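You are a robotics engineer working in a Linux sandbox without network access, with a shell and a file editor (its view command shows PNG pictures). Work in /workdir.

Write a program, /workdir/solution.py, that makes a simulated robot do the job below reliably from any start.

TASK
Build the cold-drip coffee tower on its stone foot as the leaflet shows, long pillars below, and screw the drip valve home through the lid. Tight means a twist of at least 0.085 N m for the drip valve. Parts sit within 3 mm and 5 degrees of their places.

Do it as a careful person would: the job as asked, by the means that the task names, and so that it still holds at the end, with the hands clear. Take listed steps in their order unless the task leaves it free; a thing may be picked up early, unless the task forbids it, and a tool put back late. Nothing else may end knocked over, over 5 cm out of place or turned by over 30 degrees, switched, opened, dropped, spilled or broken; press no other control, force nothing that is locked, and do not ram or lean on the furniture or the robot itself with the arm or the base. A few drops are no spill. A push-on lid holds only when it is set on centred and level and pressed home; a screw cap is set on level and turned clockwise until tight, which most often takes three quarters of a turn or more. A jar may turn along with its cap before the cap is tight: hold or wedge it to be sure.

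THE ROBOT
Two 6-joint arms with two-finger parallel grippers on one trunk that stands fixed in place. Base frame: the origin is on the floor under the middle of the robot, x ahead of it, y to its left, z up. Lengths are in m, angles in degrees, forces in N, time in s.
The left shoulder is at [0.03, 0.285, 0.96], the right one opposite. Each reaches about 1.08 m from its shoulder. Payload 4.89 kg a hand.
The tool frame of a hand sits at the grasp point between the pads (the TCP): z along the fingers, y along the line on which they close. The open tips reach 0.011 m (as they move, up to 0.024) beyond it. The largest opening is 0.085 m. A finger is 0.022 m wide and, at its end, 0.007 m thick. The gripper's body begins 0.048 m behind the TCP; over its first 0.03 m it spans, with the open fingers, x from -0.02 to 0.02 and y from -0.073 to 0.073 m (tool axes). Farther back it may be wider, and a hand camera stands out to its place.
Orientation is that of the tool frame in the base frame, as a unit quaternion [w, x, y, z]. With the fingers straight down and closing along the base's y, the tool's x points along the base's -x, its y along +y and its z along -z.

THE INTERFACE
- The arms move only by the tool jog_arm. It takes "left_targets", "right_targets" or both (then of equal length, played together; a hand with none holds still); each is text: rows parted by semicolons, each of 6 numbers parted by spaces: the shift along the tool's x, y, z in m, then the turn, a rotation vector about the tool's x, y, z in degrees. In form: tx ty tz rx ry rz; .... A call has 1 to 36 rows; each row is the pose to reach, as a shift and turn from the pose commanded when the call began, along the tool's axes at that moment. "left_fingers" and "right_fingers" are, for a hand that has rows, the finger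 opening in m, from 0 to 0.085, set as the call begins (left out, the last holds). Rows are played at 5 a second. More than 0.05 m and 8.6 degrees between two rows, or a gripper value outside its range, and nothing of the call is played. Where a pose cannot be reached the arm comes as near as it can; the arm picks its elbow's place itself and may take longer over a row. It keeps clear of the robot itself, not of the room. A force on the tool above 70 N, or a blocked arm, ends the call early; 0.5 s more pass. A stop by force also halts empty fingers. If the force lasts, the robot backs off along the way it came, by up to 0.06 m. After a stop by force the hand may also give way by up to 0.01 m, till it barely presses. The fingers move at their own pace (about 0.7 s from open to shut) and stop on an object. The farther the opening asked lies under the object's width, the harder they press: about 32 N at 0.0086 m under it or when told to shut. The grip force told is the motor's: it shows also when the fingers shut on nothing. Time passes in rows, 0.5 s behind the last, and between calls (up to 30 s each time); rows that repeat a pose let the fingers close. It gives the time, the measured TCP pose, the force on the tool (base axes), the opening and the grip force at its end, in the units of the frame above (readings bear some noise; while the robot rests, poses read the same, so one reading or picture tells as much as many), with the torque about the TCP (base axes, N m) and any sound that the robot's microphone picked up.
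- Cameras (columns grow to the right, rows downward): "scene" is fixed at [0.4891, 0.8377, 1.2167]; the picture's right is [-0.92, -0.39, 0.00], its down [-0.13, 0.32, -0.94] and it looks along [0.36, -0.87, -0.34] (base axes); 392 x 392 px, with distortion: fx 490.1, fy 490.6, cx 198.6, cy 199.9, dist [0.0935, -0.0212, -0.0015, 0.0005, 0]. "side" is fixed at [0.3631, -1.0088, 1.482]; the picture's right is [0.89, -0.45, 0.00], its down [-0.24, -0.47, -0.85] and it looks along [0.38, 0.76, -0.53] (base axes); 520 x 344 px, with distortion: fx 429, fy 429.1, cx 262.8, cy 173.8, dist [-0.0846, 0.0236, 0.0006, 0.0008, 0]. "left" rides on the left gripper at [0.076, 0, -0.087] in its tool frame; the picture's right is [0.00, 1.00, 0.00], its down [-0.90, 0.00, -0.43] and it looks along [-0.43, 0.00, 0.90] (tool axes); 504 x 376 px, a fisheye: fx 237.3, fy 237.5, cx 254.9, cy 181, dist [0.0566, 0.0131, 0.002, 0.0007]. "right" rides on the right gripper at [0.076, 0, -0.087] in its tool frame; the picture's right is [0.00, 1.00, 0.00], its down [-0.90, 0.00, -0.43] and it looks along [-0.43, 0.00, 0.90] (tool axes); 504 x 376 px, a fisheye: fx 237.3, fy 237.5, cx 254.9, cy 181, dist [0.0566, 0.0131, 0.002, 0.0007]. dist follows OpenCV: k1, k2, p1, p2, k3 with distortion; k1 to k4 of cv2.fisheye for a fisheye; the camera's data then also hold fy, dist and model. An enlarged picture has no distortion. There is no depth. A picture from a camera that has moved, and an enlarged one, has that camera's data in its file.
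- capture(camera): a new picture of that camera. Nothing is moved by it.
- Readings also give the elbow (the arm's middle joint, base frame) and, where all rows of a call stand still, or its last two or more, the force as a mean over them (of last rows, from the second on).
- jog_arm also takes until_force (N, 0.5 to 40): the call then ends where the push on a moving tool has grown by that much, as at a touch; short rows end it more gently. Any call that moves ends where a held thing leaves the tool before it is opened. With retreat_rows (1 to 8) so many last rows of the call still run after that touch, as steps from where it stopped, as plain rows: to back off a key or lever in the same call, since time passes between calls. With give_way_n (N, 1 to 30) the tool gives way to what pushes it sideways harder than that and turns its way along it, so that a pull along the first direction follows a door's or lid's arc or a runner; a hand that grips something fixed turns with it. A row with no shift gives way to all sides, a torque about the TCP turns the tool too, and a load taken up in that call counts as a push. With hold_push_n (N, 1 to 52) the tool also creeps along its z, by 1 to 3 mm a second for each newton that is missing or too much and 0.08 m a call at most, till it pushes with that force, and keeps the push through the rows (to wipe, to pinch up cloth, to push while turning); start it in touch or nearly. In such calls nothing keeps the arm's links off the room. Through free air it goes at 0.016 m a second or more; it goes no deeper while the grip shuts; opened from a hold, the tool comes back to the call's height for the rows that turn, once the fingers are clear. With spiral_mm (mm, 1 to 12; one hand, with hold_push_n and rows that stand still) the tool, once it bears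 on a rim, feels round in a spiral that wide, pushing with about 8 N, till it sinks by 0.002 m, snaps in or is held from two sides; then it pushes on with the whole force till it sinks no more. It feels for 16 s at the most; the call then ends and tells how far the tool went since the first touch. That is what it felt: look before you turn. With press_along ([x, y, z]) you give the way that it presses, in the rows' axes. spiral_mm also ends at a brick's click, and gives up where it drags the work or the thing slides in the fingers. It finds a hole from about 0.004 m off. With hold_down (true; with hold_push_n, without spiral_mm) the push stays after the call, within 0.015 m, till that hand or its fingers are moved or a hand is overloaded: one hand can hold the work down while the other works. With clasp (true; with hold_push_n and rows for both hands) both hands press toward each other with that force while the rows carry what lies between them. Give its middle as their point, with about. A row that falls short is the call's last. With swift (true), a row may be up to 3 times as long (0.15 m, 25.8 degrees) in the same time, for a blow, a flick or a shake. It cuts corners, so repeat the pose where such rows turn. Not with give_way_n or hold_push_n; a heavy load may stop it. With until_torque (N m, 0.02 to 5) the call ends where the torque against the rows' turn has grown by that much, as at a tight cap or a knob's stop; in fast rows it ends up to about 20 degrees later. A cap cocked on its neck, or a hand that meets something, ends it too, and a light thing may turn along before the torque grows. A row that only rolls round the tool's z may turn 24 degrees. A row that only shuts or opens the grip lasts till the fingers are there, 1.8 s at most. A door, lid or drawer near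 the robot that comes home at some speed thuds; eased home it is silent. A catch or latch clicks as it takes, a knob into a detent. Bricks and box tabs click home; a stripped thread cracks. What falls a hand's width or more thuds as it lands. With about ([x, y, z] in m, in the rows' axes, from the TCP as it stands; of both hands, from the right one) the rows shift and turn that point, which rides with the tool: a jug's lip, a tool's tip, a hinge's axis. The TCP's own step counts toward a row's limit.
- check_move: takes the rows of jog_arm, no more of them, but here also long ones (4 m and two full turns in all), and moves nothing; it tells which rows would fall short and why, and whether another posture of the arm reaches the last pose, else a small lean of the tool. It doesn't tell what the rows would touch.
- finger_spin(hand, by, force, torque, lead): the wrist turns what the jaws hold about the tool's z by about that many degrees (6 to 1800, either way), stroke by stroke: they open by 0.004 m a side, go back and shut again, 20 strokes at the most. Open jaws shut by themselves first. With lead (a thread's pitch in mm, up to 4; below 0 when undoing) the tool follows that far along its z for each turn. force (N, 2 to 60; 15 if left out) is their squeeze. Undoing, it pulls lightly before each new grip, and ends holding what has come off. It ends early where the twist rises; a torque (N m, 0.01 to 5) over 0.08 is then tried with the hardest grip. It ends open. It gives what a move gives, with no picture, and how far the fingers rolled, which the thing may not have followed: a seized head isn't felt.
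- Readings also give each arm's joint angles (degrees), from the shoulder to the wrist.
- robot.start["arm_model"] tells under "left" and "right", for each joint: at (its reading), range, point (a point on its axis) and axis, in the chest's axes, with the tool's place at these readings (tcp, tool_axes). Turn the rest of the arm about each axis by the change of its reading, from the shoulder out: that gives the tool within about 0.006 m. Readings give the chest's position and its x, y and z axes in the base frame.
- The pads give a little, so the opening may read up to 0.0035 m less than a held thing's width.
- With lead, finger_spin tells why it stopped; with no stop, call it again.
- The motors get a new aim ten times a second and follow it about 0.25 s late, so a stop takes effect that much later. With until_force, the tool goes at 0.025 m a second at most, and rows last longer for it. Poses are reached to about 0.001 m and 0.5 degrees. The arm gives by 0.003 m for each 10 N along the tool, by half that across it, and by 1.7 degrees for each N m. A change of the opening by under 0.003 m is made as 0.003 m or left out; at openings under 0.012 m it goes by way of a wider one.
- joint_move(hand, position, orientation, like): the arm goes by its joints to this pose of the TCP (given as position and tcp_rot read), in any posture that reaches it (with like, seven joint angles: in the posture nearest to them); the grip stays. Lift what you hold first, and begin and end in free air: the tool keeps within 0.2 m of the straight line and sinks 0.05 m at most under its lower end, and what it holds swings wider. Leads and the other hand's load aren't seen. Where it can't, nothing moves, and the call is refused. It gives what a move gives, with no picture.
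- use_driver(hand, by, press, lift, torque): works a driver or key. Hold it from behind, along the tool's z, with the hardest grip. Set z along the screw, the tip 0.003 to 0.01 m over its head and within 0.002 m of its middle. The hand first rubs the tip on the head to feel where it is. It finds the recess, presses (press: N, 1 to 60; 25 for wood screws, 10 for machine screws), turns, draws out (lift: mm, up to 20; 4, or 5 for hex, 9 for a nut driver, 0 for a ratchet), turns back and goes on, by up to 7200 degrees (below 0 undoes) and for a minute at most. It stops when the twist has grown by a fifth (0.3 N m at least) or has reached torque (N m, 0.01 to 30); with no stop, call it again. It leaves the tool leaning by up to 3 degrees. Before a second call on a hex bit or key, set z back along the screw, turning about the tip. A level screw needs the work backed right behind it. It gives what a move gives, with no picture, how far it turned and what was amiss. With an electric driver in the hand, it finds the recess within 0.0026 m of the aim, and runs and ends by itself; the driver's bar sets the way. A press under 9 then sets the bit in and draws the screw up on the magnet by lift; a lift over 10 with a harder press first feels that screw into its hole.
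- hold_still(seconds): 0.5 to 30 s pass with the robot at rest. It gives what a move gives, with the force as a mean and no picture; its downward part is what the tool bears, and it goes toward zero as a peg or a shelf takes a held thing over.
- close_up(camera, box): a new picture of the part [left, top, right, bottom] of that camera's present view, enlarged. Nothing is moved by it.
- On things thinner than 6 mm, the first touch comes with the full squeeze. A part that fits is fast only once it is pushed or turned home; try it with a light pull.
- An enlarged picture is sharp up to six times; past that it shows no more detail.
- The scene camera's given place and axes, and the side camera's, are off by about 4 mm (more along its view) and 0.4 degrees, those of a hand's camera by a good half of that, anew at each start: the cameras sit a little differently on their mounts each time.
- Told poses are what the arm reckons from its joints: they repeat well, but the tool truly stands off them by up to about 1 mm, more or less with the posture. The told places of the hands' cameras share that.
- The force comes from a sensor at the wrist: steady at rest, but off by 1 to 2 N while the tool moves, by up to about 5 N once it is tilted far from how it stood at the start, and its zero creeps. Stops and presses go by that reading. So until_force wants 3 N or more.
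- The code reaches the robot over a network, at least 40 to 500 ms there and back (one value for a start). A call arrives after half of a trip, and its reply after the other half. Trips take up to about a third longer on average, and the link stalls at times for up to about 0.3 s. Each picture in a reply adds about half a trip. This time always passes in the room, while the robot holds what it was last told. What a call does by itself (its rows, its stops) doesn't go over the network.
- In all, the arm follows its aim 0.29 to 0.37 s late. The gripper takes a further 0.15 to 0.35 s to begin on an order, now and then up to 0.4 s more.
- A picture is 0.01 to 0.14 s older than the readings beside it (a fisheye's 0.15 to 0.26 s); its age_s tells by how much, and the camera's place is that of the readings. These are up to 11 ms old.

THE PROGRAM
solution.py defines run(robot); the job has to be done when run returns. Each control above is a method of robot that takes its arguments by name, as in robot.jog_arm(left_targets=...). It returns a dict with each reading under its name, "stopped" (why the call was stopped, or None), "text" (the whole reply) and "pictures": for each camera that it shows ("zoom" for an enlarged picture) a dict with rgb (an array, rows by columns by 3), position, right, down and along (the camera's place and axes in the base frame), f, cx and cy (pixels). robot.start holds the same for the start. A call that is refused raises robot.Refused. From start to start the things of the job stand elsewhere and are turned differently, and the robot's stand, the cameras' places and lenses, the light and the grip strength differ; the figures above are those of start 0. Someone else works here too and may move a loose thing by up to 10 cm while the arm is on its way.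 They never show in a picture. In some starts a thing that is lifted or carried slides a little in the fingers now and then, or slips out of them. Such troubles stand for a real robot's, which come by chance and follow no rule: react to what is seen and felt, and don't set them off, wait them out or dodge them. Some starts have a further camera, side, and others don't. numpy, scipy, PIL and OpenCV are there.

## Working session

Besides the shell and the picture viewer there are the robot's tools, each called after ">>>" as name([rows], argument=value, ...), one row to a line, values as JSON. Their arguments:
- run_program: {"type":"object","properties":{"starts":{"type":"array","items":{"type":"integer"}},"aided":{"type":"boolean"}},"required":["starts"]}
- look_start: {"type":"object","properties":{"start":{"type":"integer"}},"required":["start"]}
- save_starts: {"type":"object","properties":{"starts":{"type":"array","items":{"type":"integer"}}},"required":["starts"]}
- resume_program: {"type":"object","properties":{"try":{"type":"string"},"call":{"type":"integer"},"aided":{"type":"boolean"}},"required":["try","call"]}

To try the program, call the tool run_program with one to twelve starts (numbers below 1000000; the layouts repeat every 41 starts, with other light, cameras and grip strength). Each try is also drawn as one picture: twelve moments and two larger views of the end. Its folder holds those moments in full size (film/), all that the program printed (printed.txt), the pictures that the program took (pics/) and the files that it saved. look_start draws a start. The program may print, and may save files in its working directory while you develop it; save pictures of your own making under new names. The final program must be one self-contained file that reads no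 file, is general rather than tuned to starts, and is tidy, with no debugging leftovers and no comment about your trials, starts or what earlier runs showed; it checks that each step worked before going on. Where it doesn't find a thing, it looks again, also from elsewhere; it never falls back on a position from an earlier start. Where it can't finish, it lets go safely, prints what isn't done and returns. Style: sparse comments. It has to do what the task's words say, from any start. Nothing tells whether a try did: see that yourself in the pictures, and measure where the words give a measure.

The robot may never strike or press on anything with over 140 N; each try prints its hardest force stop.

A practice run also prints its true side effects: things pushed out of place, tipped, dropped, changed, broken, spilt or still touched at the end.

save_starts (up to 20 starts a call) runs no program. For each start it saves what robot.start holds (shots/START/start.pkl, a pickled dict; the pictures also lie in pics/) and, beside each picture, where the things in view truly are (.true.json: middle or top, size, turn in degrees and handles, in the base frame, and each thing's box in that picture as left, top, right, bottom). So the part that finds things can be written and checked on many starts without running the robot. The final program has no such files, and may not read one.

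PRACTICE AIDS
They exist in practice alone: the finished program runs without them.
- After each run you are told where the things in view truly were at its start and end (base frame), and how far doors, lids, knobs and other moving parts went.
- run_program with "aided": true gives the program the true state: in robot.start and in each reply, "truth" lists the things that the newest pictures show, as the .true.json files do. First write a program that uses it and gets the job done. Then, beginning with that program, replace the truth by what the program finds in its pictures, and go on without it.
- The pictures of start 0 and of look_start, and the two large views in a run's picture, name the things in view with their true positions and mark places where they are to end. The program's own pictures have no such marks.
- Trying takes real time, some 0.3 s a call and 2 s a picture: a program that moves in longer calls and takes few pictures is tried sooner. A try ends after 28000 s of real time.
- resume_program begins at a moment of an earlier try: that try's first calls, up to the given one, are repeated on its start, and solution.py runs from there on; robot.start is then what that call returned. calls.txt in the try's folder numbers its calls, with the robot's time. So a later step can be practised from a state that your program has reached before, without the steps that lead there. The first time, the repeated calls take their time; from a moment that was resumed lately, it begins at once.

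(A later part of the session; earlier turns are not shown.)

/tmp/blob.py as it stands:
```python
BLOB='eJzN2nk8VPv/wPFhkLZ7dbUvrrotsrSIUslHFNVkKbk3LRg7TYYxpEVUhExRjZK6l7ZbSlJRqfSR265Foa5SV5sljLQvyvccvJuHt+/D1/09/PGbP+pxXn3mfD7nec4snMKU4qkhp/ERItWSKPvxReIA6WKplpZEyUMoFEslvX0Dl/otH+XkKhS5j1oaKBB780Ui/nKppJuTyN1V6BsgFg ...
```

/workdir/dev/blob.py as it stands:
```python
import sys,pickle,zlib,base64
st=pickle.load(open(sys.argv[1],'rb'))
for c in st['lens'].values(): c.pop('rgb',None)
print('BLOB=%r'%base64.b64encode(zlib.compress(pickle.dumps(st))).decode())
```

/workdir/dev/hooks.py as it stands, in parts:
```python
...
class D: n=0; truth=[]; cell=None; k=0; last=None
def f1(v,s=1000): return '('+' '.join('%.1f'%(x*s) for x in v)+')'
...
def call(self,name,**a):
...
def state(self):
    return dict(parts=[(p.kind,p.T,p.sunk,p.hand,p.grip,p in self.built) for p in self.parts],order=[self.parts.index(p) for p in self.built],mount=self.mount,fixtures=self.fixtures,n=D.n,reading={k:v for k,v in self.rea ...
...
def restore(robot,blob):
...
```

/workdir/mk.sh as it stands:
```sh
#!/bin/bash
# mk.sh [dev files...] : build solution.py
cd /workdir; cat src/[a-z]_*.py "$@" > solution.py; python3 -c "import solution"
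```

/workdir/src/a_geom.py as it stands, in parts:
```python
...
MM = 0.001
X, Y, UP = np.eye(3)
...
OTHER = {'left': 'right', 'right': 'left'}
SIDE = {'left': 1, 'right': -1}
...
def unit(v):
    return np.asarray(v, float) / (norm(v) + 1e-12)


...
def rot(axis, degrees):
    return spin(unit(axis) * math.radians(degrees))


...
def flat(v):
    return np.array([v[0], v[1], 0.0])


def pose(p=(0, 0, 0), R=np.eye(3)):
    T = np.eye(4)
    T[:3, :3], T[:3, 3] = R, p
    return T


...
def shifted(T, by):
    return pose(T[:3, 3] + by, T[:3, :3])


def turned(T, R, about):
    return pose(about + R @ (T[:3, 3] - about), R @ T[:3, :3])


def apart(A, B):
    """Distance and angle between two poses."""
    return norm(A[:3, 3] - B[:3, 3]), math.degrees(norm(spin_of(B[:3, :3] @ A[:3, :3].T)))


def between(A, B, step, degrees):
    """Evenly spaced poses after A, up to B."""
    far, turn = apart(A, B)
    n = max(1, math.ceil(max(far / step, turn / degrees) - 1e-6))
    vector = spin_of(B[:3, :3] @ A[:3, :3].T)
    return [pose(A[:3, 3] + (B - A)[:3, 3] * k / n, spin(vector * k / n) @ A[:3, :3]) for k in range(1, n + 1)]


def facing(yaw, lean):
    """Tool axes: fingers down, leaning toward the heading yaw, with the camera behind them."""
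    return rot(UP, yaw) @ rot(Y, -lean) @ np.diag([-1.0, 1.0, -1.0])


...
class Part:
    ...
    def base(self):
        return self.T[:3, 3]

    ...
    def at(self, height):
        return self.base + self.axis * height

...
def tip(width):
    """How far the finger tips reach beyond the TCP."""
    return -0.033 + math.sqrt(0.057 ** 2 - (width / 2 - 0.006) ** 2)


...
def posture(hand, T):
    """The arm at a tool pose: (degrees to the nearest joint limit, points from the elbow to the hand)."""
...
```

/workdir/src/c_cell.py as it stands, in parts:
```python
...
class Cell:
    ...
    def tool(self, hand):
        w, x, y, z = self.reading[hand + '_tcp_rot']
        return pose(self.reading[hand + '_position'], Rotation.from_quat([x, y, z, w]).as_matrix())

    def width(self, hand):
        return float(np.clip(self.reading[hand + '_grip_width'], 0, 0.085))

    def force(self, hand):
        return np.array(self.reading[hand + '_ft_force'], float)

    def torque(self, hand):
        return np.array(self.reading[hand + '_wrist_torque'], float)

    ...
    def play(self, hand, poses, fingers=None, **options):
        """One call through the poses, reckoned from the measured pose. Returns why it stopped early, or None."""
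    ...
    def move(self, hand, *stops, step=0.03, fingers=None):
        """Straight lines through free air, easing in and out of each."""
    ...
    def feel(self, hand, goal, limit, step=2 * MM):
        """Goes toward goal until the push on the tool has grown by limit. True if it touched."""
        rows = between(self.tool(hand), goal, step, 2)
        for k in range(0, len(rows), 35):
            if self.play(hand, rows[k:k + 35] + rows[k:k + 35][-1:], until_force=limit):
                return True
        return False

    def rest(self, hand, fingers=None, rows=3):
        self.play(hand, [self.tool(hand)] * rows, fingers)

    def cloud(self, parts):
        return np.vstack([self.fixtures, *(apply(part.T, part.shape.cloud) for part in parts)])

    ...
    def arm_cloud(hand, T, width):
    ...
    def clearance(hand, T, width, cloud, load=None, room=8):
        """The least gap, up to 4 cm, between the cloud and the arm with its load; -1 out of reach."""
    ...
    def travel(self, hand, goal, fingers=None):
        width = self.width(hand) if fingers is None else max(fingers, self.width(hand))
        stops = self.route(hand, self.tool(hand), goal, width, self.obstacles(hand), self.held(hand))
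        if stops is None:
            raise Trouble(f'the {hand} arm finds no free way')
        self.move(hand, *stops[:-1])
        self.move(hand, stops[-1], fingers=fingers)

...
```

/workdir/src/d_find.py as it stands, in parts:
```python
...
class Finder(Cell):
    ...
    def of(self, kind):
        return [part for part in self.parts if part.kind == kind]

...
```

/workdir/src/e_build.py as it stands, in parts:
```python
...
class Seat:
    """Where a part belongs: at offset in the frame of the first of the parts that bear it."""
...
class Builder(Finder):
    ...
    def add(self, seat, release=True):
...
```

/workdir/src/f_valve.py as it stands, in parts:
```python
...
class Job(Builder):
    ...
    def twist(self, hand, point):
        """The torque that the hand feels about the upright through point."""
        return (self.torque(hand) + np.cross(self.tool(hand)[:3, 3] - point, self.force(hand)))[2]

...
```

View /workdir/start0/pics/000_side.png

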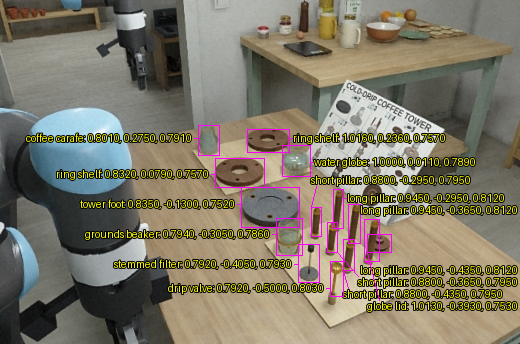

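View /workdir/runs/020_start29/film.png

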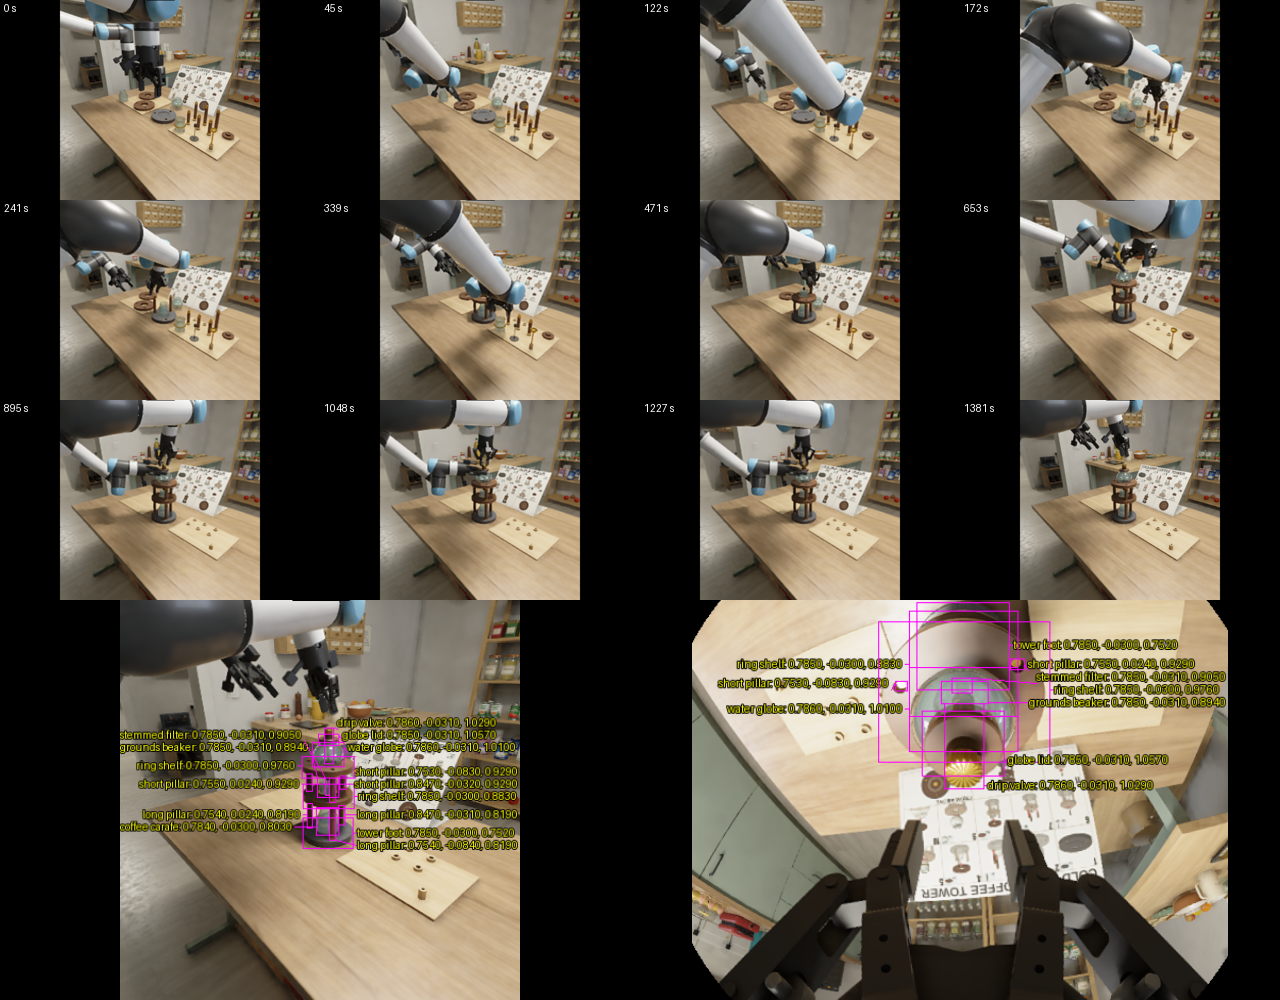

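```bash
cd /workdir; tail -30 runs/020*/printed.txt; sed -n 370,410p runs/020*/calls.txt | cut -c1-200; ls runs/020*/pics; cat dev/explib.py | head -80
```

```text
  nudge 0.093 59.8
  nudge 0.104 62.3
  nudge 0.072 64.9
  nudge 0.092 67.4
  nudge 0.093 70.0
  nudge 0.072 72.2
  nudge 0.05 74.6
  nudge 0.082 77.2
  nudge 0.061 79.7
  nudge 0.124 82.2
  nudge 0.144 84.6
(np.float64(0.14426602386253953), 2175.522626494689)
tower foot [0.785, -0.03, 0.752] 0 -90.0
long pillar [0.847, -0.031, 0.819] 0 -67.0
long pillar [0.754, 0.024, 0.819] 0 -7.0
long pillar [0.754, -0.084, 0.819] 0 -55.0
ring shelf [0.785, -0.03, 0.883] 0 -91.0
short pillar [0.847, -0.032, 0.929] 0 -70.0
short pillar [0.755, 0.024, 0.929] 0 -94.0
short pillar [0.753, -0.083, 0.929] 0 -82.0
ring shelf [0.785, -0.03, 0.976] 0 -92.0
coffee carafe [0.784, -0.03, 0.803] 0 165.0
grounds beaker [0.785, -0.031, 0.894] 0 -78.0
stemmed filter [0.785, -0.031, 0.905] 0 -79.0
water globe [0.786, -0.031, 1.01] 0 159.0
globe lid [0.785, -0.031, 1.057] 0 108.0
drip valve [0.786, -0.031, 1.029] 0 114.0
coffee tower leaflet [1.125, -0.03, 0.873] 0 -90.0
wide glassware board [0.85, 0.245, 0.744] 0 -90.0
pillar board [0.81, -0.305, 0.756] 0 -90.0
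370 763.1 s close_up
371 765.9 s jog_arm
372 769.8 s jog_arm
373 774.1 s jog_arm
374 776.0 s jog_arm
375 778.9 s jog_arm
376 781.2 s jog_arm
377 782.8 s jog_arm
378 785.3 s jog_arm
379 789.8 s jog_arm
380 794.5 s jog_arm
381 796.7 s jog_arm
382 803.6 s jog_arm
383 808.3 s jog_arm
384 810.8 s jog_arm
385 815.3 s jog_arm
386 820.1 s jog_arm
387 822.4 s jog_arm
388 827.4 s jog_arm
389 832.2 s jog_arm
390 834.7 s jog_arm
391 839.6 s jog_arm
392 844.3 s jog_arm
393 846.8 s jog_arm
394 853.3 s jog_arm
395 858.0 s jog_arm
396 860.5 s jog_arm
397 865.0 s jog_arm
398 869.7 s jog_arm
399 872.2 s jog_arm
400 878.3 s jog_arm
401 882.8 s jog_arm
402 885.4 s jog_arm
403 890.7 s jog_arm
404 895.4 s jog_arm
405 898.6 s jog_arm
406 900.3 s jog_arm
407 901.8 s jog_arm
408 903.4 s jog_arm
409 904.9 s jog_arm
410 906.4 s jog_arm
395_zoom.json
395_zoom.png
398_zoom.json
398_zoom.png
406_zoom.json
406_zoom.png
407_zoom.json
407_zoom.png
409_zoom.json
409_zoom.png
410_zoom.json
410_zoom.png
414_zoom.json
414_zoom.png
416_zoom.json
416_zoom.png
686_zoom.json
686_zoom.png
687_zoom.json
687_zoom.png
import math, json, pickle
import numpy as np, cv2
from scipy.spatial.transform import Rotation as Rot
UP=np.array([0,0,1.])
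def unit(v):
    v=np.asarray(v,float); return v/np.linalg.norm(v)
def rot(axis,deg): return Rot.from_rotvec(unit(axis)*math.radians(deg)).as_matrix()
def quat(q): return Rot.from_quat([q[1],q[2],q[3],q[0]]).as_matrix()
def tool(yaw,tilt):
    "yaw: heading of -x of the tool; tilt>0 leans the fingers toward that heading"
    return rot(UP,yaw)@rot([0,1,0],-tilt)@np.diag([-1.,1,-1])
BASE={'left':np.array([.06,.42,.96]),'right':np.array([.06,-.42,.96])}
SG={'left':-1,'right':1}
def ik(hand,p,R):
    s=SG[hand]; z=R[:,2]; w=p-.242*z-BASE[hand]
    r=math.hypot(w[0],w[1]); psi=math.atan2(w[1],w[0])-math.asin(s*.134/r)
    h=np.array([math.cos(psi),math.sin(psi),0]); a=np.array([-h[1],h[0],0])
    d5=unit(np.cross(z,a)); j=w-.1*d5; u,v=j@h,j[2]; L=math.hypot(u,v)
    c=(L*L-.425**2-.392**2)/(2*.425*.392)
    if abs(c)>1: return None,.817-L
    q4=math.acos(c); q2=math.atan2(u,v)-math.atan2(.392*math.sin(q4),.425+.392*c)
    q5=q2+q4+math.pi/2-math.atan2(d5@h,d5[2]); q6=math.acos(s*z@a)
    q7=s*math.atan2(np.cross(-d5,R[:,0])@z,-d5@R[:,0])
    return np.degrees([s*psi,q2,q4,q5,q6,q7]),.817-L
class Bot:
    def __init__(s,robot):
        s.r=robot; s.last={}; s.take(robot.start)
        s.cmd={h:s.pose(h) for h in BASE}; s.n=0
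    def take(s,r):
        s.last.update(r); return r
    def pose(s,h): return np.array(s.last[h+'_position']),quat(s.last[h+'_tcp_rot'])
    def force(s,h): return np.array(s.last[h+'_ft_force'])
    def torque(s,h): return np.array(s.last[h+'_wrist_torque'])
    def rows(s,h,poses,fingers=None,**kw):
        p0,R0=s.cmd[h]
        t=';'.join(' '.join('%.5f'%v for v in [*(R0.T@(p-p0)),*Rot.from_matrix(R0.T@R).as_rotvec(degrees=True)]) for p,R in poses)
        a={h+'_targets':t}
        if fingers is not None: a[h+'_fingers']=fingers
        r=s.take(s.r.jog_arm(**a,**kw))
        s.cmd[h]=poses[-1] if not r['stopped'] and not kw else s.pose(h)
        return r
    def move(s,h,p,R=None,step=.04,deg=7,fingers=None,via=None,**kw):
        p0,R0=s.cmd[h]; p=np.array(p,float); R=R0 if R is None else R
        rv=Rot.from_matrix(R@R0.T).as_rotvec()
        n=max(1,math.ceil(max(np.linalg.norm(p-p0)/step,np.degrees(np.linalg.norm(rv))/deg)))
        P=[(p0+(p-p0)*k/n,Rot.from_rotvec(rv*k/n).as_matrix()@R0) for k in range(1,n+1)]
        for i in range(0,n,20):
            r=s.rows(h,P[i:i+20],fingers,**kw)
            if r['stopped']: print('STOP',r['stopped']); break
        return r
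    def grip(s,h,w,n=5): return s.rows(h,[s.cmd[h]]*n,w)
    def zoom(s,cam,pt,half):
        c=s.r.capture(camera=cam)['pictures'][cam]
        uv=project(c,np.array([pt]))[0]
        return s.r.close_up(camera=cam,box=[float(uv[0]-half*1.34),float(uv[1]-half),float(uv[0]+half*1.34),float(uv[1]+half)])
def project(c,P):
    q=(np.asarray(P)-c['position'])@np.array([c['right'],c['down'],c['along']]).T
    x,y=q[:,0]/q[:,2],q[:,1]/q[:,2]
    if c.get('model')=='fisheye':
        r=np.hypot(x,y)+1e-12; t=np.arctan(r); k=c['dist']; d=t*(1+k[0]*t**2+k[1]*t**4+k[2]*t**6+k[3]*t**8)/r
        x,y=x*d,y*d
    elif c.get('model')=='radial':
        k=c['dist'];r2=x*x+y*y;d=1+k[0]*r2+k[1]*r2*r2
        x,y=x*d+2*k[2]*x*y+k[3]*(r2+2*x*x),y*d+k[2]*(r2+2*y*y)+2*k[3]*x*y
    return np.c_[c['f']*x+c['cx'],c.get('fy',c['f'])*y+c['cy']]
def truth(r):
    t=r['truth']; return t['things'] if isinstance(t,dict) else t
def campose(pos,along,down):
    al=unit(along); dn=unit(np.array(down)-al*(al@down)); rt=np.cross(dn,al)
    C=np.array([[0,1,0],[-.902,0,-.4316],[-.4316,0,.902]])
    R=np.array([rt,dn,al]).T@C
    return np.array(pos)-R@[.076,0,-.087],R
def look(b,h,tgt,az,el,dd,size):
    tgt=np.array(tgt); d=rot(UP,az)@rot([0,1,0],el)@[1,0,0]
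    P,RR=campose(tgt-d*dd,d,rot(UP,az)@rot([0,1,0],el)@UP)
    b.move(h,P,RR); b.rows(h,[b.cmd[h]]*3)
    half=max(32,237*size/dd*.55)
    return b.r.close_up(camera=h,box=[255-half,181-half,255+half,181+half])
```

View /workdir/runs/020_start29/pics/686_zoom.png

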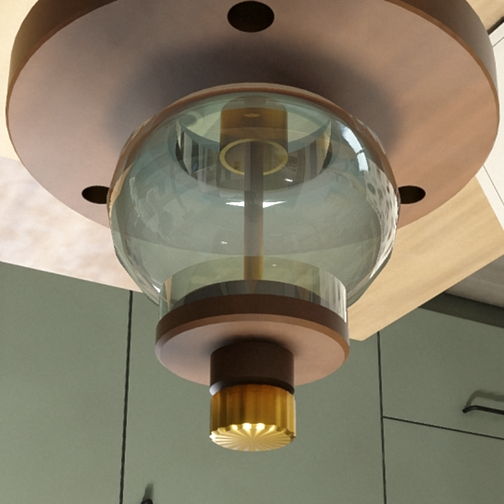

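View /workdir/runs/020_start29/ov_370.jpg

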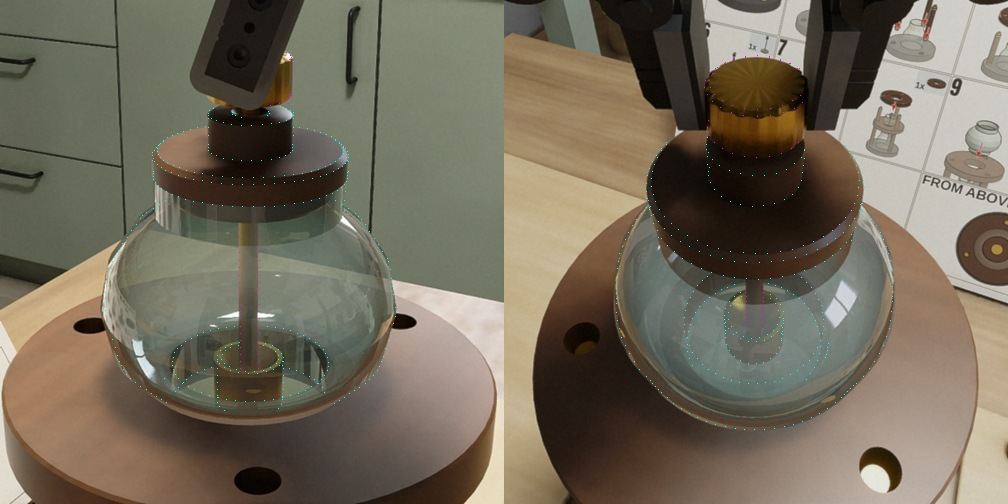

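```bash
cd /workdir; cat > dev/r2.py <<'EOF'
def tr(j,cam='left'):
    j.call('capture',camera=cam)
    return ' '.join('%s z%.3f yaw%.0f'%(t['name'][-6:],t['centre'][2],t['yaw']) for t in D.truth if t['name'] in('water globe','globe lid','drip valve','ring shelf'))
def tw(j,h,home,n=3,sec=1.0):
    out=[]
    for _ in range(n):
        j.call('hold_still',seconds=sec); out.append((j.twist(h,home),j.twist(OTHER[h],home),j.torque(h)@j.tool(h)[:3,2]))
    out=np.array(out)
    return 'tw'+f1(out[:,0])+' holder'+f1(out[:,1])+' toolz'+f1(out[:,2])
def steady2(self,hand,globe,strokes,push=8):
    swept = np.vstack([self.arm_cloud(OTHER[hand], T, 0.045) for T in strokes[::2] + strokes[-1:]])
    tower = self.cloud(part for part in self.parts if part is not globe and part.kind not in('lid','valve'))
    options = []
    for yaw, lean in itertools.product(range(30, 101, 5), (62, 68, 74, 80, 86)):
        R = facing(-SIDE[hand] * yaw, lean)
        T = pose(globe.at(67 * MM) - R @ [11 * MM, 0, tip(0.064) - 10 * MM], R)
        back = shifted(T, -0.09 * unit(flat(R[:, 2]))+UP*.007)
        gaps=[self.clearance(hand, P, 0.085, cloud, room=14) for P in (T, back,shifted(T,UP*.007)) for cloud in (swept,tower)]
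        gap=min(min(gaps[::2]),2*min(gaps[1::2]))
        options.append((min(gap, 0.025) - yaw * 1e-5, T, back,yaw,lean,gaps))
    gap, T, back,yaw,lean,gaps = max(options, key=lambda option: option[0])
    print('steady',yaw,lean,f1(gaps),posture(hand,T)[0])
    self.travel(hand, back, fingers=0.085)
    self.move(hand, shifted(T,UP*.007),step=.012)
    self.rest(hand,.064,rows=4)
    print(self.force(hand),self.width(hand))
    print('touch',self.feel(hand,shifted(T,-UP*.008),3),f1(self.tool(hand)[:3,3]-T[:3,3]),self.force(hand),self.width(hand))
    self.play(hand,[self.tool(hand)]*8,hold_push_n=push,press_along=[round(float(v),3) for v in -self.tool(hand)[2,:3]],hold_down=True)
    print(self.reading['text'][:600])
    print(f1(self.tool(hand)[:3,3]-T[:3,3]),self.force(hand),self.width(hand))
    return back
def run(robot):
    j=restore(robot,BLOB); lid,globe=j.of('lid')[0],j.of('globe')[0]
    for p in j.built[4:]: p.T=shifted(p.T,UP*(.001 if p.base[2]<.9 else .002))
    valve=j.add(Seat('valve',[lid,globe],UP*-67*MM),release=False)
    h=valve.hand; o=OTHER[h]
    home = np.array([*valve.base[:2], lid.at(26 * MM)[2] - 96.8 * MM])
    valve.hand=None
    j.rest(h,.04,rows=5)
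    strokes=j.strokes(h,home); j.move(h,strokes[0])
    pickle.dump(state(j),open('state_%03d.pkl'%D.n,'wb'))
    print('free',tw(j,h,home,6,.5)); print('free',tw(j,h,home,6,2))
    back=steady2(j,o,globe,strokes)
    print(tr(j))
    total=0
    for k in range(15):
        j.play(h, [j.tool(h)] * 2 + between(j.tool(h), strokes[0], 0.01, 8) + strokes[:1] * 3, 0.04)
        print('#',D.n,'open',tw(j,h,home,2))
        j.rest(h,.012,rows=5)
        print('  shut',tw(j,h,home,2))
        st=j.play(h,strokes[1:]+strokes[-1:]*2,until_torque=.09)
        total+=apart(j.tool(h),strokes[0])[1]
        print('  end %.0f'%total,tw(j,h,home,2),f1(j.force(h),1),f1(j.force(o),1),j.width(h),j.width(o),f1(j.tool(o)[:3,3]))
        print('  ',tr(j))
        if st and total>900: break
    pickle.dump(state(j),open('state_%03d.pkl'%D.n,'wb'))
EOF
python3 dev/blob.py runs/019_start29/state_351.pkl > /tmp/blob.py; ./mk.sh dev/hooks.py /tmp/blob.py dev/r2.py
```

```text
(no output)
```

>>> resume_program(try="runs/019_start29", call=351, aided=true)

```text
start 29: the program crashed; ended at 1037 s after 136 calls; force stops 0; side effects: tower globe is still touched; tower valve is still touched; picture: runs/021_start29/film.png
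truly, at the start (base frame, m): tower foot middle [0.785, -0.03, 0.752], turned -90.0 degrees; long pillar middle [0.895, -0.195, 0.812], turned -90.0 degrees; long pillar middle [0.895, -0.265, 0.812], turned -90.0 degrees; long pillar middle [0.895, -0.335, 0.812], turned -90.0 degrees; ring shelf middle [0.782, 0.179, 0.757], turned -90.0 degrees; short pillar middle [0.83, -0.195, 0.795], turned -90.0 degrees; short pillar middle [0.83, -0.265, 0.795], turned -90.0 degrees; short pillar middle [0.83, -0.335, 0.795], turned -90.0 degrees; ring shelf middle [0.918, 0.311, 0.757], turned -90.0 degrees; coffee carafe middle [0.724, 0.377, 0.791], turned -159.0 degrees; grounds beaker middle [0.744, -0.205, 0.786], turned -90.0 degrees; stemmed filter middle [0.742, -0.305, 0.793], turned -90.0 degrees; water globe middle [0.949, 0.004, 0.781], turned 129.0 degrees; globe lid middle [0.885, -0.409, 0.761], turned 109.0 degrees; drip valve middle [0.742, -0.4, 0.803], turned 90.0 degrees; wide glassware board middle [0.85, 0.245, 0.744], turned -90.0 degrees
truly, at the end (base frame, m): tower foot middle [0.785, -0.03, 0.752], turned -90.0 degrees; long pillar middle [0.847, -0.03, 0.819], turned -66.0 degrees; long pillar middle [0.754, 0.023, 0.819], turned -6.0 degrees; long pillar middle [0.754, -0.084, 0.819], turned -54.0 degrees; ring shelf middle [0.785, -0.031, 0.883], turned -90.0 degrees; short pillar middle [0.847, -0.031, 0.929], turned -66.0 degrees; short pillar middle [0.754, 0.023, 0.929], turned -91.0 degrees; short pillar middle [0.754, -0.085, 0.929], turned -79.0 degrees; ring shelf middle [0.785, -0.031, 0.976], turned -90.0 degrees; coffee carafe middle [0.784, -0.03, 0.803], turned 165.0 degrees; grounds beaker middle [0.785, -0.031, 0.894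], turned -77.0 degrees; stemmed filter middle [0.785, -0.032, 0.905], turned -79.0 degrees; water globe middle [0.785, -0.031, 1.01], turned 165.0 degrees; globe lid middle [0.785, -0.031, 1.057], turned 114.0 degrees; drip valve middle [0.785, -0.031, 1.03], turned 27.0 degrees; coffee tower leaflet middle [1.125, -0.03, 0.873], turned -90.0 degrees
3.2)
  end 629 tw(-94.5 -104.5) holder(151.0 150.9) toolz(-1.5 8.9) (-0.6 1.7 -0.4) (-2.0 0.8 8.0) 0.0245 0.0653 (778.2 -27.1 1044.0)
    shelf z0.883 yaw-90  shelf z0.976 yaw-90  globe z1.010 yaw165 be lid z1.057 yaw114  valve z1.030 yaw-154
# 461 open tw(-42.3 -42.4) holder(173.0 172.6) toolz(-33.0 -34.0)
  shut tw(-25.0 -34.9) holder(130.8 192.6) toolz(-31.2 -16.8)
  end 720 tw(-76.5 -97.1) holder(174.1 151.9) toolz(-27.8 -14.2) (1.2 2.6 2.9) (-3.1 -0.3 8.1) 0.0245 0.0653 (778.0 -27.2 1044.0)
    shelf z0.883 yaw-90  shelf z0.976 yaw-90  globe z1.010 yaw165 be lid z1.057 yaw114  valve z1.030 yaw116
# 471 open tw(-42.9 -32.8) holder(190.7 190.0) toolz(-25.2 -32.0)
  shut tw(-33.9 -23.4) holder(158.3 189.7) toolz(-40.0 -42.3)
  end 809 tw(-40.4 -50.9) holder(156.8 146.1) toolz(-0.5 0.5) (-0.8 0.6 0.0) (-3.0 0.6 8.3) 0.0245 0.0653 (778.2 -26.9 1044.1)
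    shelf z0.883 yaw-90  shelf z0.976 yaw-90  globe z1.010 yaw165 be lid z1.057 yaw114  valve z1.030 yaw27
   #481 stop: stopped in row 12 (left hand): the held thing left the tool; the commanded pose is now the measured one | F(-1.5 1.5 -0.2)
# 481 open tw(-83.6 -103.8) holder(151.0 108.3) toolz(-16.8 -6.5)
  shut tw(-103.2 -103.3) holder(149.5 150.4) toolz(-5.7 -9.5)
Traceback (most recent call last):
  File "solution.py", line 613, in call
    reply = getattr(self.robot, name)(**arguments)
Refused: row 1 steps farther than a row can; nothing moved

During handling of the above exception, another exception occurred:

Traceback (most recent call last):
  File "solution.py", line 1450, in run
    st=j.play(h,strokes[1:]+strokes[-1:]*2,until_torque=.09)
  File "solution.py", line 630, in play
    stopped = self.call('jog_arm', **options)['stopped']
              ~~~~~~~~~^^^^^^^^^^^^^^^^^^^^^^
  File "solution.py", line 1337, in call
    D.n+=1; D.cell=self; r=_call(self,name,**a)
                           ~~~~~^^^^^^^^^^^^^^^
  File "solution.py", line 615, in call
    raise Trouble(f'{name} was refused: {refusal}')
<run_path>.Trouble: jog_arm was refused: row 1 steps farther than a row can; nothing moved
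```

```bash
cd /workdir; sed -n 14,200p runs/021*/printed.txt | cut -c1-260 | head -75
```

```text
   #370 measure valve q=0.62 at(785.2 -30.3 977.8) moved(-0.5 -0.5 0.6) err(0.2 -0.3 0.8) tilt 0.1/0 0.68 0.48
     seat error (-0.4 0.1 -0.9) turn(0.0 -0.1 0.0)
free tw(-34.1 -34.0 -44.4 -34.3 -44.3 -33.8) holder(309.1 369.5 369.8 291.3 363.0 379.5) toolz(-22.8 -26.2 -24.9 -30.3 -18.6 -24.0)
free tw(-44.1 -44.3 -44.7 -44.4 -34.0 -44.0) holder(353.0 317.8 316.9 316.9 290.4 406.0) toolz(-23.9 -24.9 -29.9 -25.8 -28.1 -21.8)
steady 30 86 (16.1 16.4 40.0 40.0 12.1 16.9) 50.77114610281836
[-2.2  1.   0.6] 0.0639
   #388 stop: stopped in row 8 (left hand): the force on the tool changed by as much as was asked; the commanded pose now li | F(-1.6 1.0 0.8)
touch True (-0.0 0.1 -2.8) [-1.6  1.   0.8] 0.0644
time_s: 809.7
left_position: [0.779, -0.0266, 1.0443]
left_tcp_rot: [0.661, 0.19, 0.704, -0.177]
left_ft_force: [-1.1, 0.5, 8.0]
left_mean force: [-1.27, 0.68, 7.09]
left_still pressing with: 8
left_wrist_torque: [0.02, -0.09, 0.11]
left_grip_width: 0.0648
left_grip_force: 1.3
left_joint angles: [19.8, 47.8, 0.0, 88.9, 223.1, 79.7, -0.8]
left_elbow: [0.354, 0.3072, 1.2452]
right_position: [0.7836, -0.0333, 1.0977]
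right_tcp_rot: [0.133, -0.588, 0.792, 0.098]
right_ft_force: [-0.4, 1.1, 0.1]
right_mean force: [-0.5, 1.08, -0.03]
right_wrist_torque: [-0.18, -0.08, -0.02]
right_grip_width: 0.0396
(0.2 0.3 -3.6) [-1.1  0.5  8. ] 0.0648
 shelf z0.883 yaw-90  shelf z0.976 yaw-90  globe z1.010 yaw165 be lid z1.057 yaw114  valve z1.032 yaw113
# 391 open tw(-33.2 -23.6) holder(89.7 131.7) toolz(-20.9 -32.5)
  shut tw(-23.7 -23.9) holder(100.9 142.7) toolz(-22.5 -25.4)
  end 90 tw(1.7 2.3) holder(105.8 95.7) toolz(-51.6 -44.7) (-2.9 3.3 0.4) (-0.1 -0.9 7.6) 0.0245 0.0653 (779.2 -27.1 1044.1)
    shelf z0.883 yaw-90  shelf z0.976 yaw-90  globe z1.010 yaw165 be lid z1.057 yaw114  valve z1.032 yaw24
# 401 open tw(-44.6 -44.7) holder(165.5 133.8) toolz(-30.5 -34.5)
  shut tw(-30.0 -50.6) holder(167.1 124.6) toolz(-39.2 -29.1)
  end 180 tw(-16.4 -26.7) holder(107.8 138.1) toolz(-42.2 -39.0) (-3.1 3.8 0.2) (-0.4 -1.1 7.3) 0.0245 0.0653 (778.9 -27.2 1044.3)
    shelf z0.883 yaw-90  shelf z0.976 yaw-90  globe z1.010 yaw165 be lid z1.057 yaw114  valve z1.032 yaw-65
# 411 open tw(-76.7 -76.7) holder(124.6 114.3) toolz(-27.1 -28.1)
  shut tw(-77.0 -77.5) holder(125.4 167.0) toolz(-26.1 -25.0)
  end 269 tw(-13.6 -2.8) holder(113.1 103.1) toolz(-49.3 -44.3) (-3.2 2.3 -0.7) (0.0 -0.5 7.5) 0.0245 0.0653 (779.0 -27.0 1044.3)
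    shelf z0.883 yaw-90  shelf z0.976 yaw-90  globe z1.010 yaw165 be lid z1.057 yaw114  valve z1.031 yaw-155
# 421 open tw(-52.3 -72.8) holder(113.8 103.1) toolz(-31.1 -18.6)
  shut tw(-51.5 -61.7) holder(141.9 120.5) toolz(-26.8 -18.2)
  end 360 tw(-40.5 -40.6) holder(127.3 127.0) toolz(-39.5 -38.3) (-2.3 4.1 2.6) (-0.4 -0.9 7.7) 0.0245 0.0653 (778.7 -27.3 1044.1)
    shelf z0.883 yaw-90  shelf z0.976 yaw-90  globe z1.010 yaw165 be lid z1.057 yaw114  valve z1.031 yaw116
# 431 open tw(-95.6 -84.4) holder(144.8 134.9) toolz(-17.4 -18.3)
  shut tw(-71.1 -80.5) holder(101.5 112.2) toolz(-16.9 -3.4)
  end 449 tw(-47.3 -57.6) holder(84.1 115.4) toolz(-21.0 -18.3) (-1.8 3.3 -0.2) (-1.1 -0.3 7.8) 0.0245 0.0653 (778.7 -27.2 1044.1)
    shelf z0.883 yaw-90  shelf z0.976 yaw-90  globe z1.010 yaw165 be lid z1.057 yaw114  valve z1.031 yaw26
# 441 open tw(-74.5 -64.4) holder(135.0 124.9) toolz(-21.6 -29.0)
  shut tw(-44.6 -55.1) holder(144.8 134.8) toolz(-42.8 -38.4)
  end 539 tw(-17.6 -38.1) holder(129.4 118.2) toolz(-31.0 -23.6) (-1.0 3.1 2.4) (-1.8 -0.4 7.1) 0.0245 0.0653 (778.4 -27.3 1044.1)
    shelf z0.883 yaw-90  shelf z0.976 yaw-90  globe z1.010 yaw165 be lid z1.057 yaw114  valve z1.030 yaw-64
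# 451 open tw(-64.0 -53.5) holder(172.3 162.4) toolz(-24.5 -24.6)
  shut tw(-46.9 -57.4) holder(139.8 151.1) toolz(-25.1 -23.2)
  end 629 tw(-94.5 -104.5) holder(151.0 150.9) toolz(-1.5 8.9) (-0.6 1.7 -0.4) (-2.0 0.8 8.0) 0.0245 0.0653 (778.2 -27.1 1044.0)
    shelf z0.883 yaw-90  shelf z0.976 yaw-90  globe z1.010 yaw165 be lid z1.057 yaw114  valve z1.030 yaw-154
# 461 open tw(-42.3 -42.4) holder(173.0 172.6) toolz(-33.0 -34.0)
  shut tw(-25.0 -34.9) holder(130.8 192.6) toolz(-31.2 -16.8)
  end 720 tw(-76.5 -97.1) holder(174.1 151.9) toolz(-27.8 -14.2) (1.2 2.6 2.9) (-3.1 -0.3 8.1) 0.0245 0.0653 (778.0 -27.2 1044.0)
    shelf z0.883 yaw-90  shelf z0.976 yaw-90  globe z1.010 yaw165 be lid z1.057 yaw114  valve z1.030 yaw116
# 471 open tw(-42.9 -32.8) holder(190.7 190.0) toolz(-25.2 -32.0)
  shut tw(-33.9 -23.4) holder(158.3 189.7) toolz(-40.0 -42.3)
  end 809 tw(-40.4 -50.9) holder(156.8 146.1) toolz(-0.5 0.5) (-0.8 0.6 0.0) (-3.0 0.6 8.3) 0.0245 0.0653 (778.2 -26.9 1044.1)
    shelf z0.883 yaw-90  shelf z0.976 yaw-90  globe z1.010 yaw165 be lid z1.057 yaw114  valve z1.030 yaw27
   #481 stop: stopped in row 12 (left hand): the held thing left the tool; the commanded pose is now the measured one | F(-1.5 1.5 -0.2)
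# 481 open tw(-83.6 -103.8) holder(151.0 108.3) toolz(-16.8 -6.5)
  shut tw(-103.2 -103.3) holder(149.5 150.4) toolz(-5.7 -9.5)
Traceback (most recent call last):
  File "solution.py", line 613, in call
    reply = getattr(self.robot, name)(**arguments)
Refused: row 1 steps farther than a row can; nothing moved
```

```bash
cd /workdir; ls runs/021*/*.pkl; sed -n 476,490p runs/021*/calls.txt; cat > dev/r3.py <<'EOF'
def tr(j,cam='left'):
    j.call('capture',camera=cam)
    return ' '.join('%s z%.3f yaw%.0f'%(t['name'][-6:],t['centre'][2],t['yaw']) for t in D.truth if t['name'] in('water globe','globe lid','drip valve','ring shelf'))
def tw(j,h,home,n=3,sec=.5):
    out=[]
    for _ in range(n):
        j.call('hold_still',seconds=sec); out.append((j.twist(h,home),-j.torque(h)@j.tool(h)[:3,2]))
    return np.mean(out,0)
def run(robot):
    j=restore(robot,BLOB); lid,globe,valve=j.of('lid')[0],j.of('globe')[0],j.of('valve')[0]
    h='right'; o='left'
    home = np.array([*valve.base[:2], lid.at(26 * MM)[2] - 96.8 * MM])
    strokes=j.strokes(h,home)
    total=810
    for k in range(8):
        j.rest(h,.04,rows=3)
        while j.play(h, between(j.tool(h), strokes[0], 0.01, 8) + strokes[:1] * 3, 0.04): pass
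        z=tw(j,h,home,2)
        j.rest(h,.012,rows=5)
        st=j.play(h,strokes[1:]+strokes[-1:]*2,until_torque=.09)
        total+=apart(j.tool(h),strokes[0])[1]
        print('#',D.n,'end %.0f'%total,f1(tw(j,h,home,2)-z),f1(j.force(h),1),f1(j.force(o),1),j.width(h),j.width(o),j.reading.get('left_still pressing with'))
        print('  ',tr(j))
        if st and 'torque' in st: break
    for k in range(40):
        a=tw(j,h,home,2)
        if k%4==0:
            j.rest(h,.04,rows=4); z=tw(j,h,home,2); print('  released',f1(a-z))
            if apart(j.tool(h),strokes[0])[1]>60:
                while j.play(h, between(j.tool(h), strokes[0], 0.01, 8) + strokes[:1] * 3, 0.04): pass
                z=tw(j,h,home,2)
            j.rest(h,.012,rows=5); print('  shut',f1(tw(j,h,home,2)-z))
        j.play(h,[turned(j.tool(h),rot(UP,-3),home)]*3)
        t=tw(j,h,home,2)-z
        print('#',D.n,'%.1f'%apart(j.tool(h),strokes[0])[1],f1(t),f1(j.force(h),1),f1(j.force(o),1),j.width(h),tr(j))
        if t[0]>.7: break
EOF
python3 dev/blob.py runs/021_start29/state_38*.pkl > /tmp/blob.py || python3 dev/blob.py runs/021_start29/state_37*.pkl > /tmp/blob.py; ./mk.sh dev/hooks.py /tmp/blob.py dev/r3.py
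```

```text
runs/021_start29/state_351.pkl
runs/021_start29/state_372.pkl
476 1014.3 s hold_still
477 1019.3 s jog_arm
478 1021.1 s hold_still
479 1022.9 s hold_still
480 1023.1 s capture
481 1027.0 s jog_arm
482 1028.7 s hold_still
483 1030.5 s hold_still
484 1032.8 s jog_arm
485 1034.6 s hold_still
486 1036.3 s hold_stillTraceback (most recent call last):
  File "/workdir/dev/blob.py", line 2, in <module>
    st=pickle.load(open(sys.argv[1],'rb'))
                   ~~~~^^^^^^^^^^^^^^^^^^
FileNotFoundError: [Errno 2] No such file or directory: 'runs/021_start29/state_38*.pkl'
```

>>> resume_program(try="runs/021_start29", call=480, aided=true)

```text
start 29: the program ran to its end; ended at 1477 s after 334 calls; force stops 0; side effects: tower globe is still touched; tower valve is still touched; picture: runs/022_start29/film.png
truly, at the start (base frame, m): tower foot middle [0.785, -0.03, 0.752], turned -90.0 degrees; long pillar middle [0.895, -0.195, 0.812], turned -90.0 degrees; long pillar middle [0.895, -0.265, 0.812], turned -90.0 degrees; long pillar middle [0.895, -0.335, 0.812], turned -90.0 degrees; ring shelf middle [0.782, 0.179, 0.757], turned -90.0 degrees; short pillar middle [0.83, -0.195, 0.795], turned -90.0 degrees; short pillar middle [0.83, -0.265, 0.795], turned -90.0 degrees; short pillar middle [0.83, -0.335, 0.795], turned -90.0 degrees; ring shelf middle [0.918, 0.311, 0.757], turned -90.0 degrees; coffee carafe middle [0.724, 0.377, 0.791], turned -159.0 degrees; grounds beaker middle [0.744, -0.205, 0.786], turned -90.0 degrees; stemmed filter middle [0.742, -0.305, 0.793], turned -90.0 degrees; water globe middle [0.949, 0.004, 0.781], turned 129.0 degrees; globe lid middle [0.885, -0.409, 0.761], turned 109.0 degrees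; drip valve middle [0.742, -0.4, 0.803], turned 90.0 degrees; wide glassware board middle [0.85, 0.245, 0.744], turned -90.0 degrees
truly, at the end (base frame, m): tower foot middle [0.785, -0.03, 0.752], turned -90.0 degrees; long pillar middle [0.847, -0.03, 0.819], turned -66.0 degrees; long pillar middle [0.754, 0.024, 0.819], turned -6.0 degrees; long pillar middle [0.754, -0.084, 0.819], turned -54.0 degrees; ring shelf middle [0.785, -0.031, 0.883], turned -90.0 degrees; short pillar middle [0.847, -0.031, 0.929], turned -67.0 degrees; short pillar middle [0.754, 0.023, 0.929], turned -91.0 degrees; short pillar middle [0.754, -0.085, 0.929], turned -79.0 degrees; ring shelf middle [0.785, -0.031, 0.976], turned -90.0 degrees; coffee carafe middle [0.784, -0.03, 0.803], turned 165.0 degrees; grounds beaker middle [0.785, -0.031, 0.894], turned -77.0 degrees; stemmed filter middle [0.785, -0.032, 0.905], turned -79.0 degrees; water globe middle [0.785, -0.031, 1.01], turned 164.0 degrees; globe lid middle [0.785, -0.031, 1.057], turned 114.0 degrees; drip valve middle [0.785, -0.031, 1.029], turned 113.0 degrees; coffee tower leaflet middle [1.125, -0.03, 0.873], turned -90.0 degrees
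 be lid z1.057 yaw114  valve z1.029 yaw113
# 609 8.3 (271.4 282.0) (0.1 1.3 0.5) (-2.5 0.6 8.9) 0.0245  shelf z0.883 yaw-90  shelf z0.976 yaw-90  globe z1.010 yaw165 be lid z1.057 yaw114  valve z1.029 yaw113
# 615 11.2 (253.4 278.0) (0.8 1.1 0.0) (-4.1 1.0 8.8) 0.0245  shelf z0.883 yaw-90  shelf z0.976 yaw-90  globe z1.010 yaw164 be lid z1.057 yaw114  valve z1.029 yaw113
  released (287.0 291.7)
  shut (16.1 19.4)
# 627 14.6 (264.9 272.3) (1.0 1.8 -0.1) (-4.3 1.0 7.0) 0.0248  shelf z0.883 yaw-90  shelf z0.976 yaw-90  globe z1.010 yaw165 be lid z1.057 yaw114  valve z1.029 yaw113
# 633 17.5 (180.0 212.3) (-1.1 1.1 -0.3) (-1.7 1.6 8.7) 0.0248  shelf z0.883 yaw-90  shelf z0.976 yaw-90  globe z1.010 yaw165 be lid z1.057 yaw114  valve z1.029 yaw113
# 639 20.6 (152.7 160.9) (0.4 1.3 -0.2) (-4.0 0.9 7.1) 0.0248  shelf z0.883 yaw-90  shelf z0.976 yaw-90  globe z1.010 yaw165 be lid z1.057 yaw114  valve z1.029 yaw113
# 645 23.5 (163.2 178.6) (0.4 1.1 0.6) (-3.9 1.1 7.0) 0.0248  shelf z0.883 yaw-90  shelf z0.976 yaw-90  globe z1.010 yaw165 be lid z1.057 yaw114  valve z1.029 yaw113
  released (164.2 160.5)
  shut (12.9 -2.9)
# 657 26.4 (126.2 135.9) (0.0 2.0 0.2) (-2.9 0.7 9.0) 0.0248  shelf z0.883 yaw-90  shelf z0.976 yaw-90  globe z1.010 yaw165 be lid z1.057 yaw114  valve z1.029 yaw113
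# 663 29.7 (62.5 102.0) (0.4 1.7 0.3) (-4.4 0.7 7.0) 0.0245  shelf z0.883 yaw-90  shelf z0.976 yaw-90  globe z1.010 yaw165 be lid z1.057 yaw114  valve z1.029 yaw113
# 669 32.6 (88.5 88.2) (0.4 1.0 0.3) (-3.7 1.3 7.1) 0.0245  shelf z0.883 yaw-90  shelf z0.976 yaw-90  globe z1.010 yaw165 be lid z1.057 yaw114  valve z1.029 yaw113
# 675 35.7 (191.6 219.6) (1.5 0.5 0.3) (-4.2 1.4 6.8) 0.024  shelf z0.883 yaw-90  shelf z0.976 yaw-90  globe z1.010 yaw165 be lid z1.057 yaw114  valve z1.029 yaw113
  released (169.8 196.5)
  shut (1.2 10.3)
# 687 38.4 (352.2 334.6) (-0.9 0.3 0.2) (-1.8 1.2 8.9) 0.0245  shelf z0.883 yaw-90  shelf z0.976 yaw-90  globe z1.010 yaw165 be lid z1.057 yaw114  valve z1.029 yaw113
# 693 41.4 (237.5 223.4) (0.3 0.9 0.1) (-2.6 1.0 8.6) 0.0248  shelf z0.883 yaw-90  shelf z0.976 yaw-90  globe z1.010 yaw164 be lid z1.057 yaw114  valve z1.029 yaw113
# 699 44.4 (211.1 226.6) (0.1 1.3 -0.1) (-2.5 1.1 8.8) 0.0248  shelf z0.883 yaw-90  shelf z0.976 yaw-90  globe z1.010 yaw164 be lid z1.057 yaw114  valve z1.029 yaw113
# 705 47.7 (211.2 212.8) (-0.4 1.0 0.3) (-2.5 0.7 9.0) 0.0248  shelf z0.883 yaw-90  shelf z0.976 yaw-90  globe z1.010 yaw164 be lid z1.057 yaw114  valve z1.029 yaw113
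```

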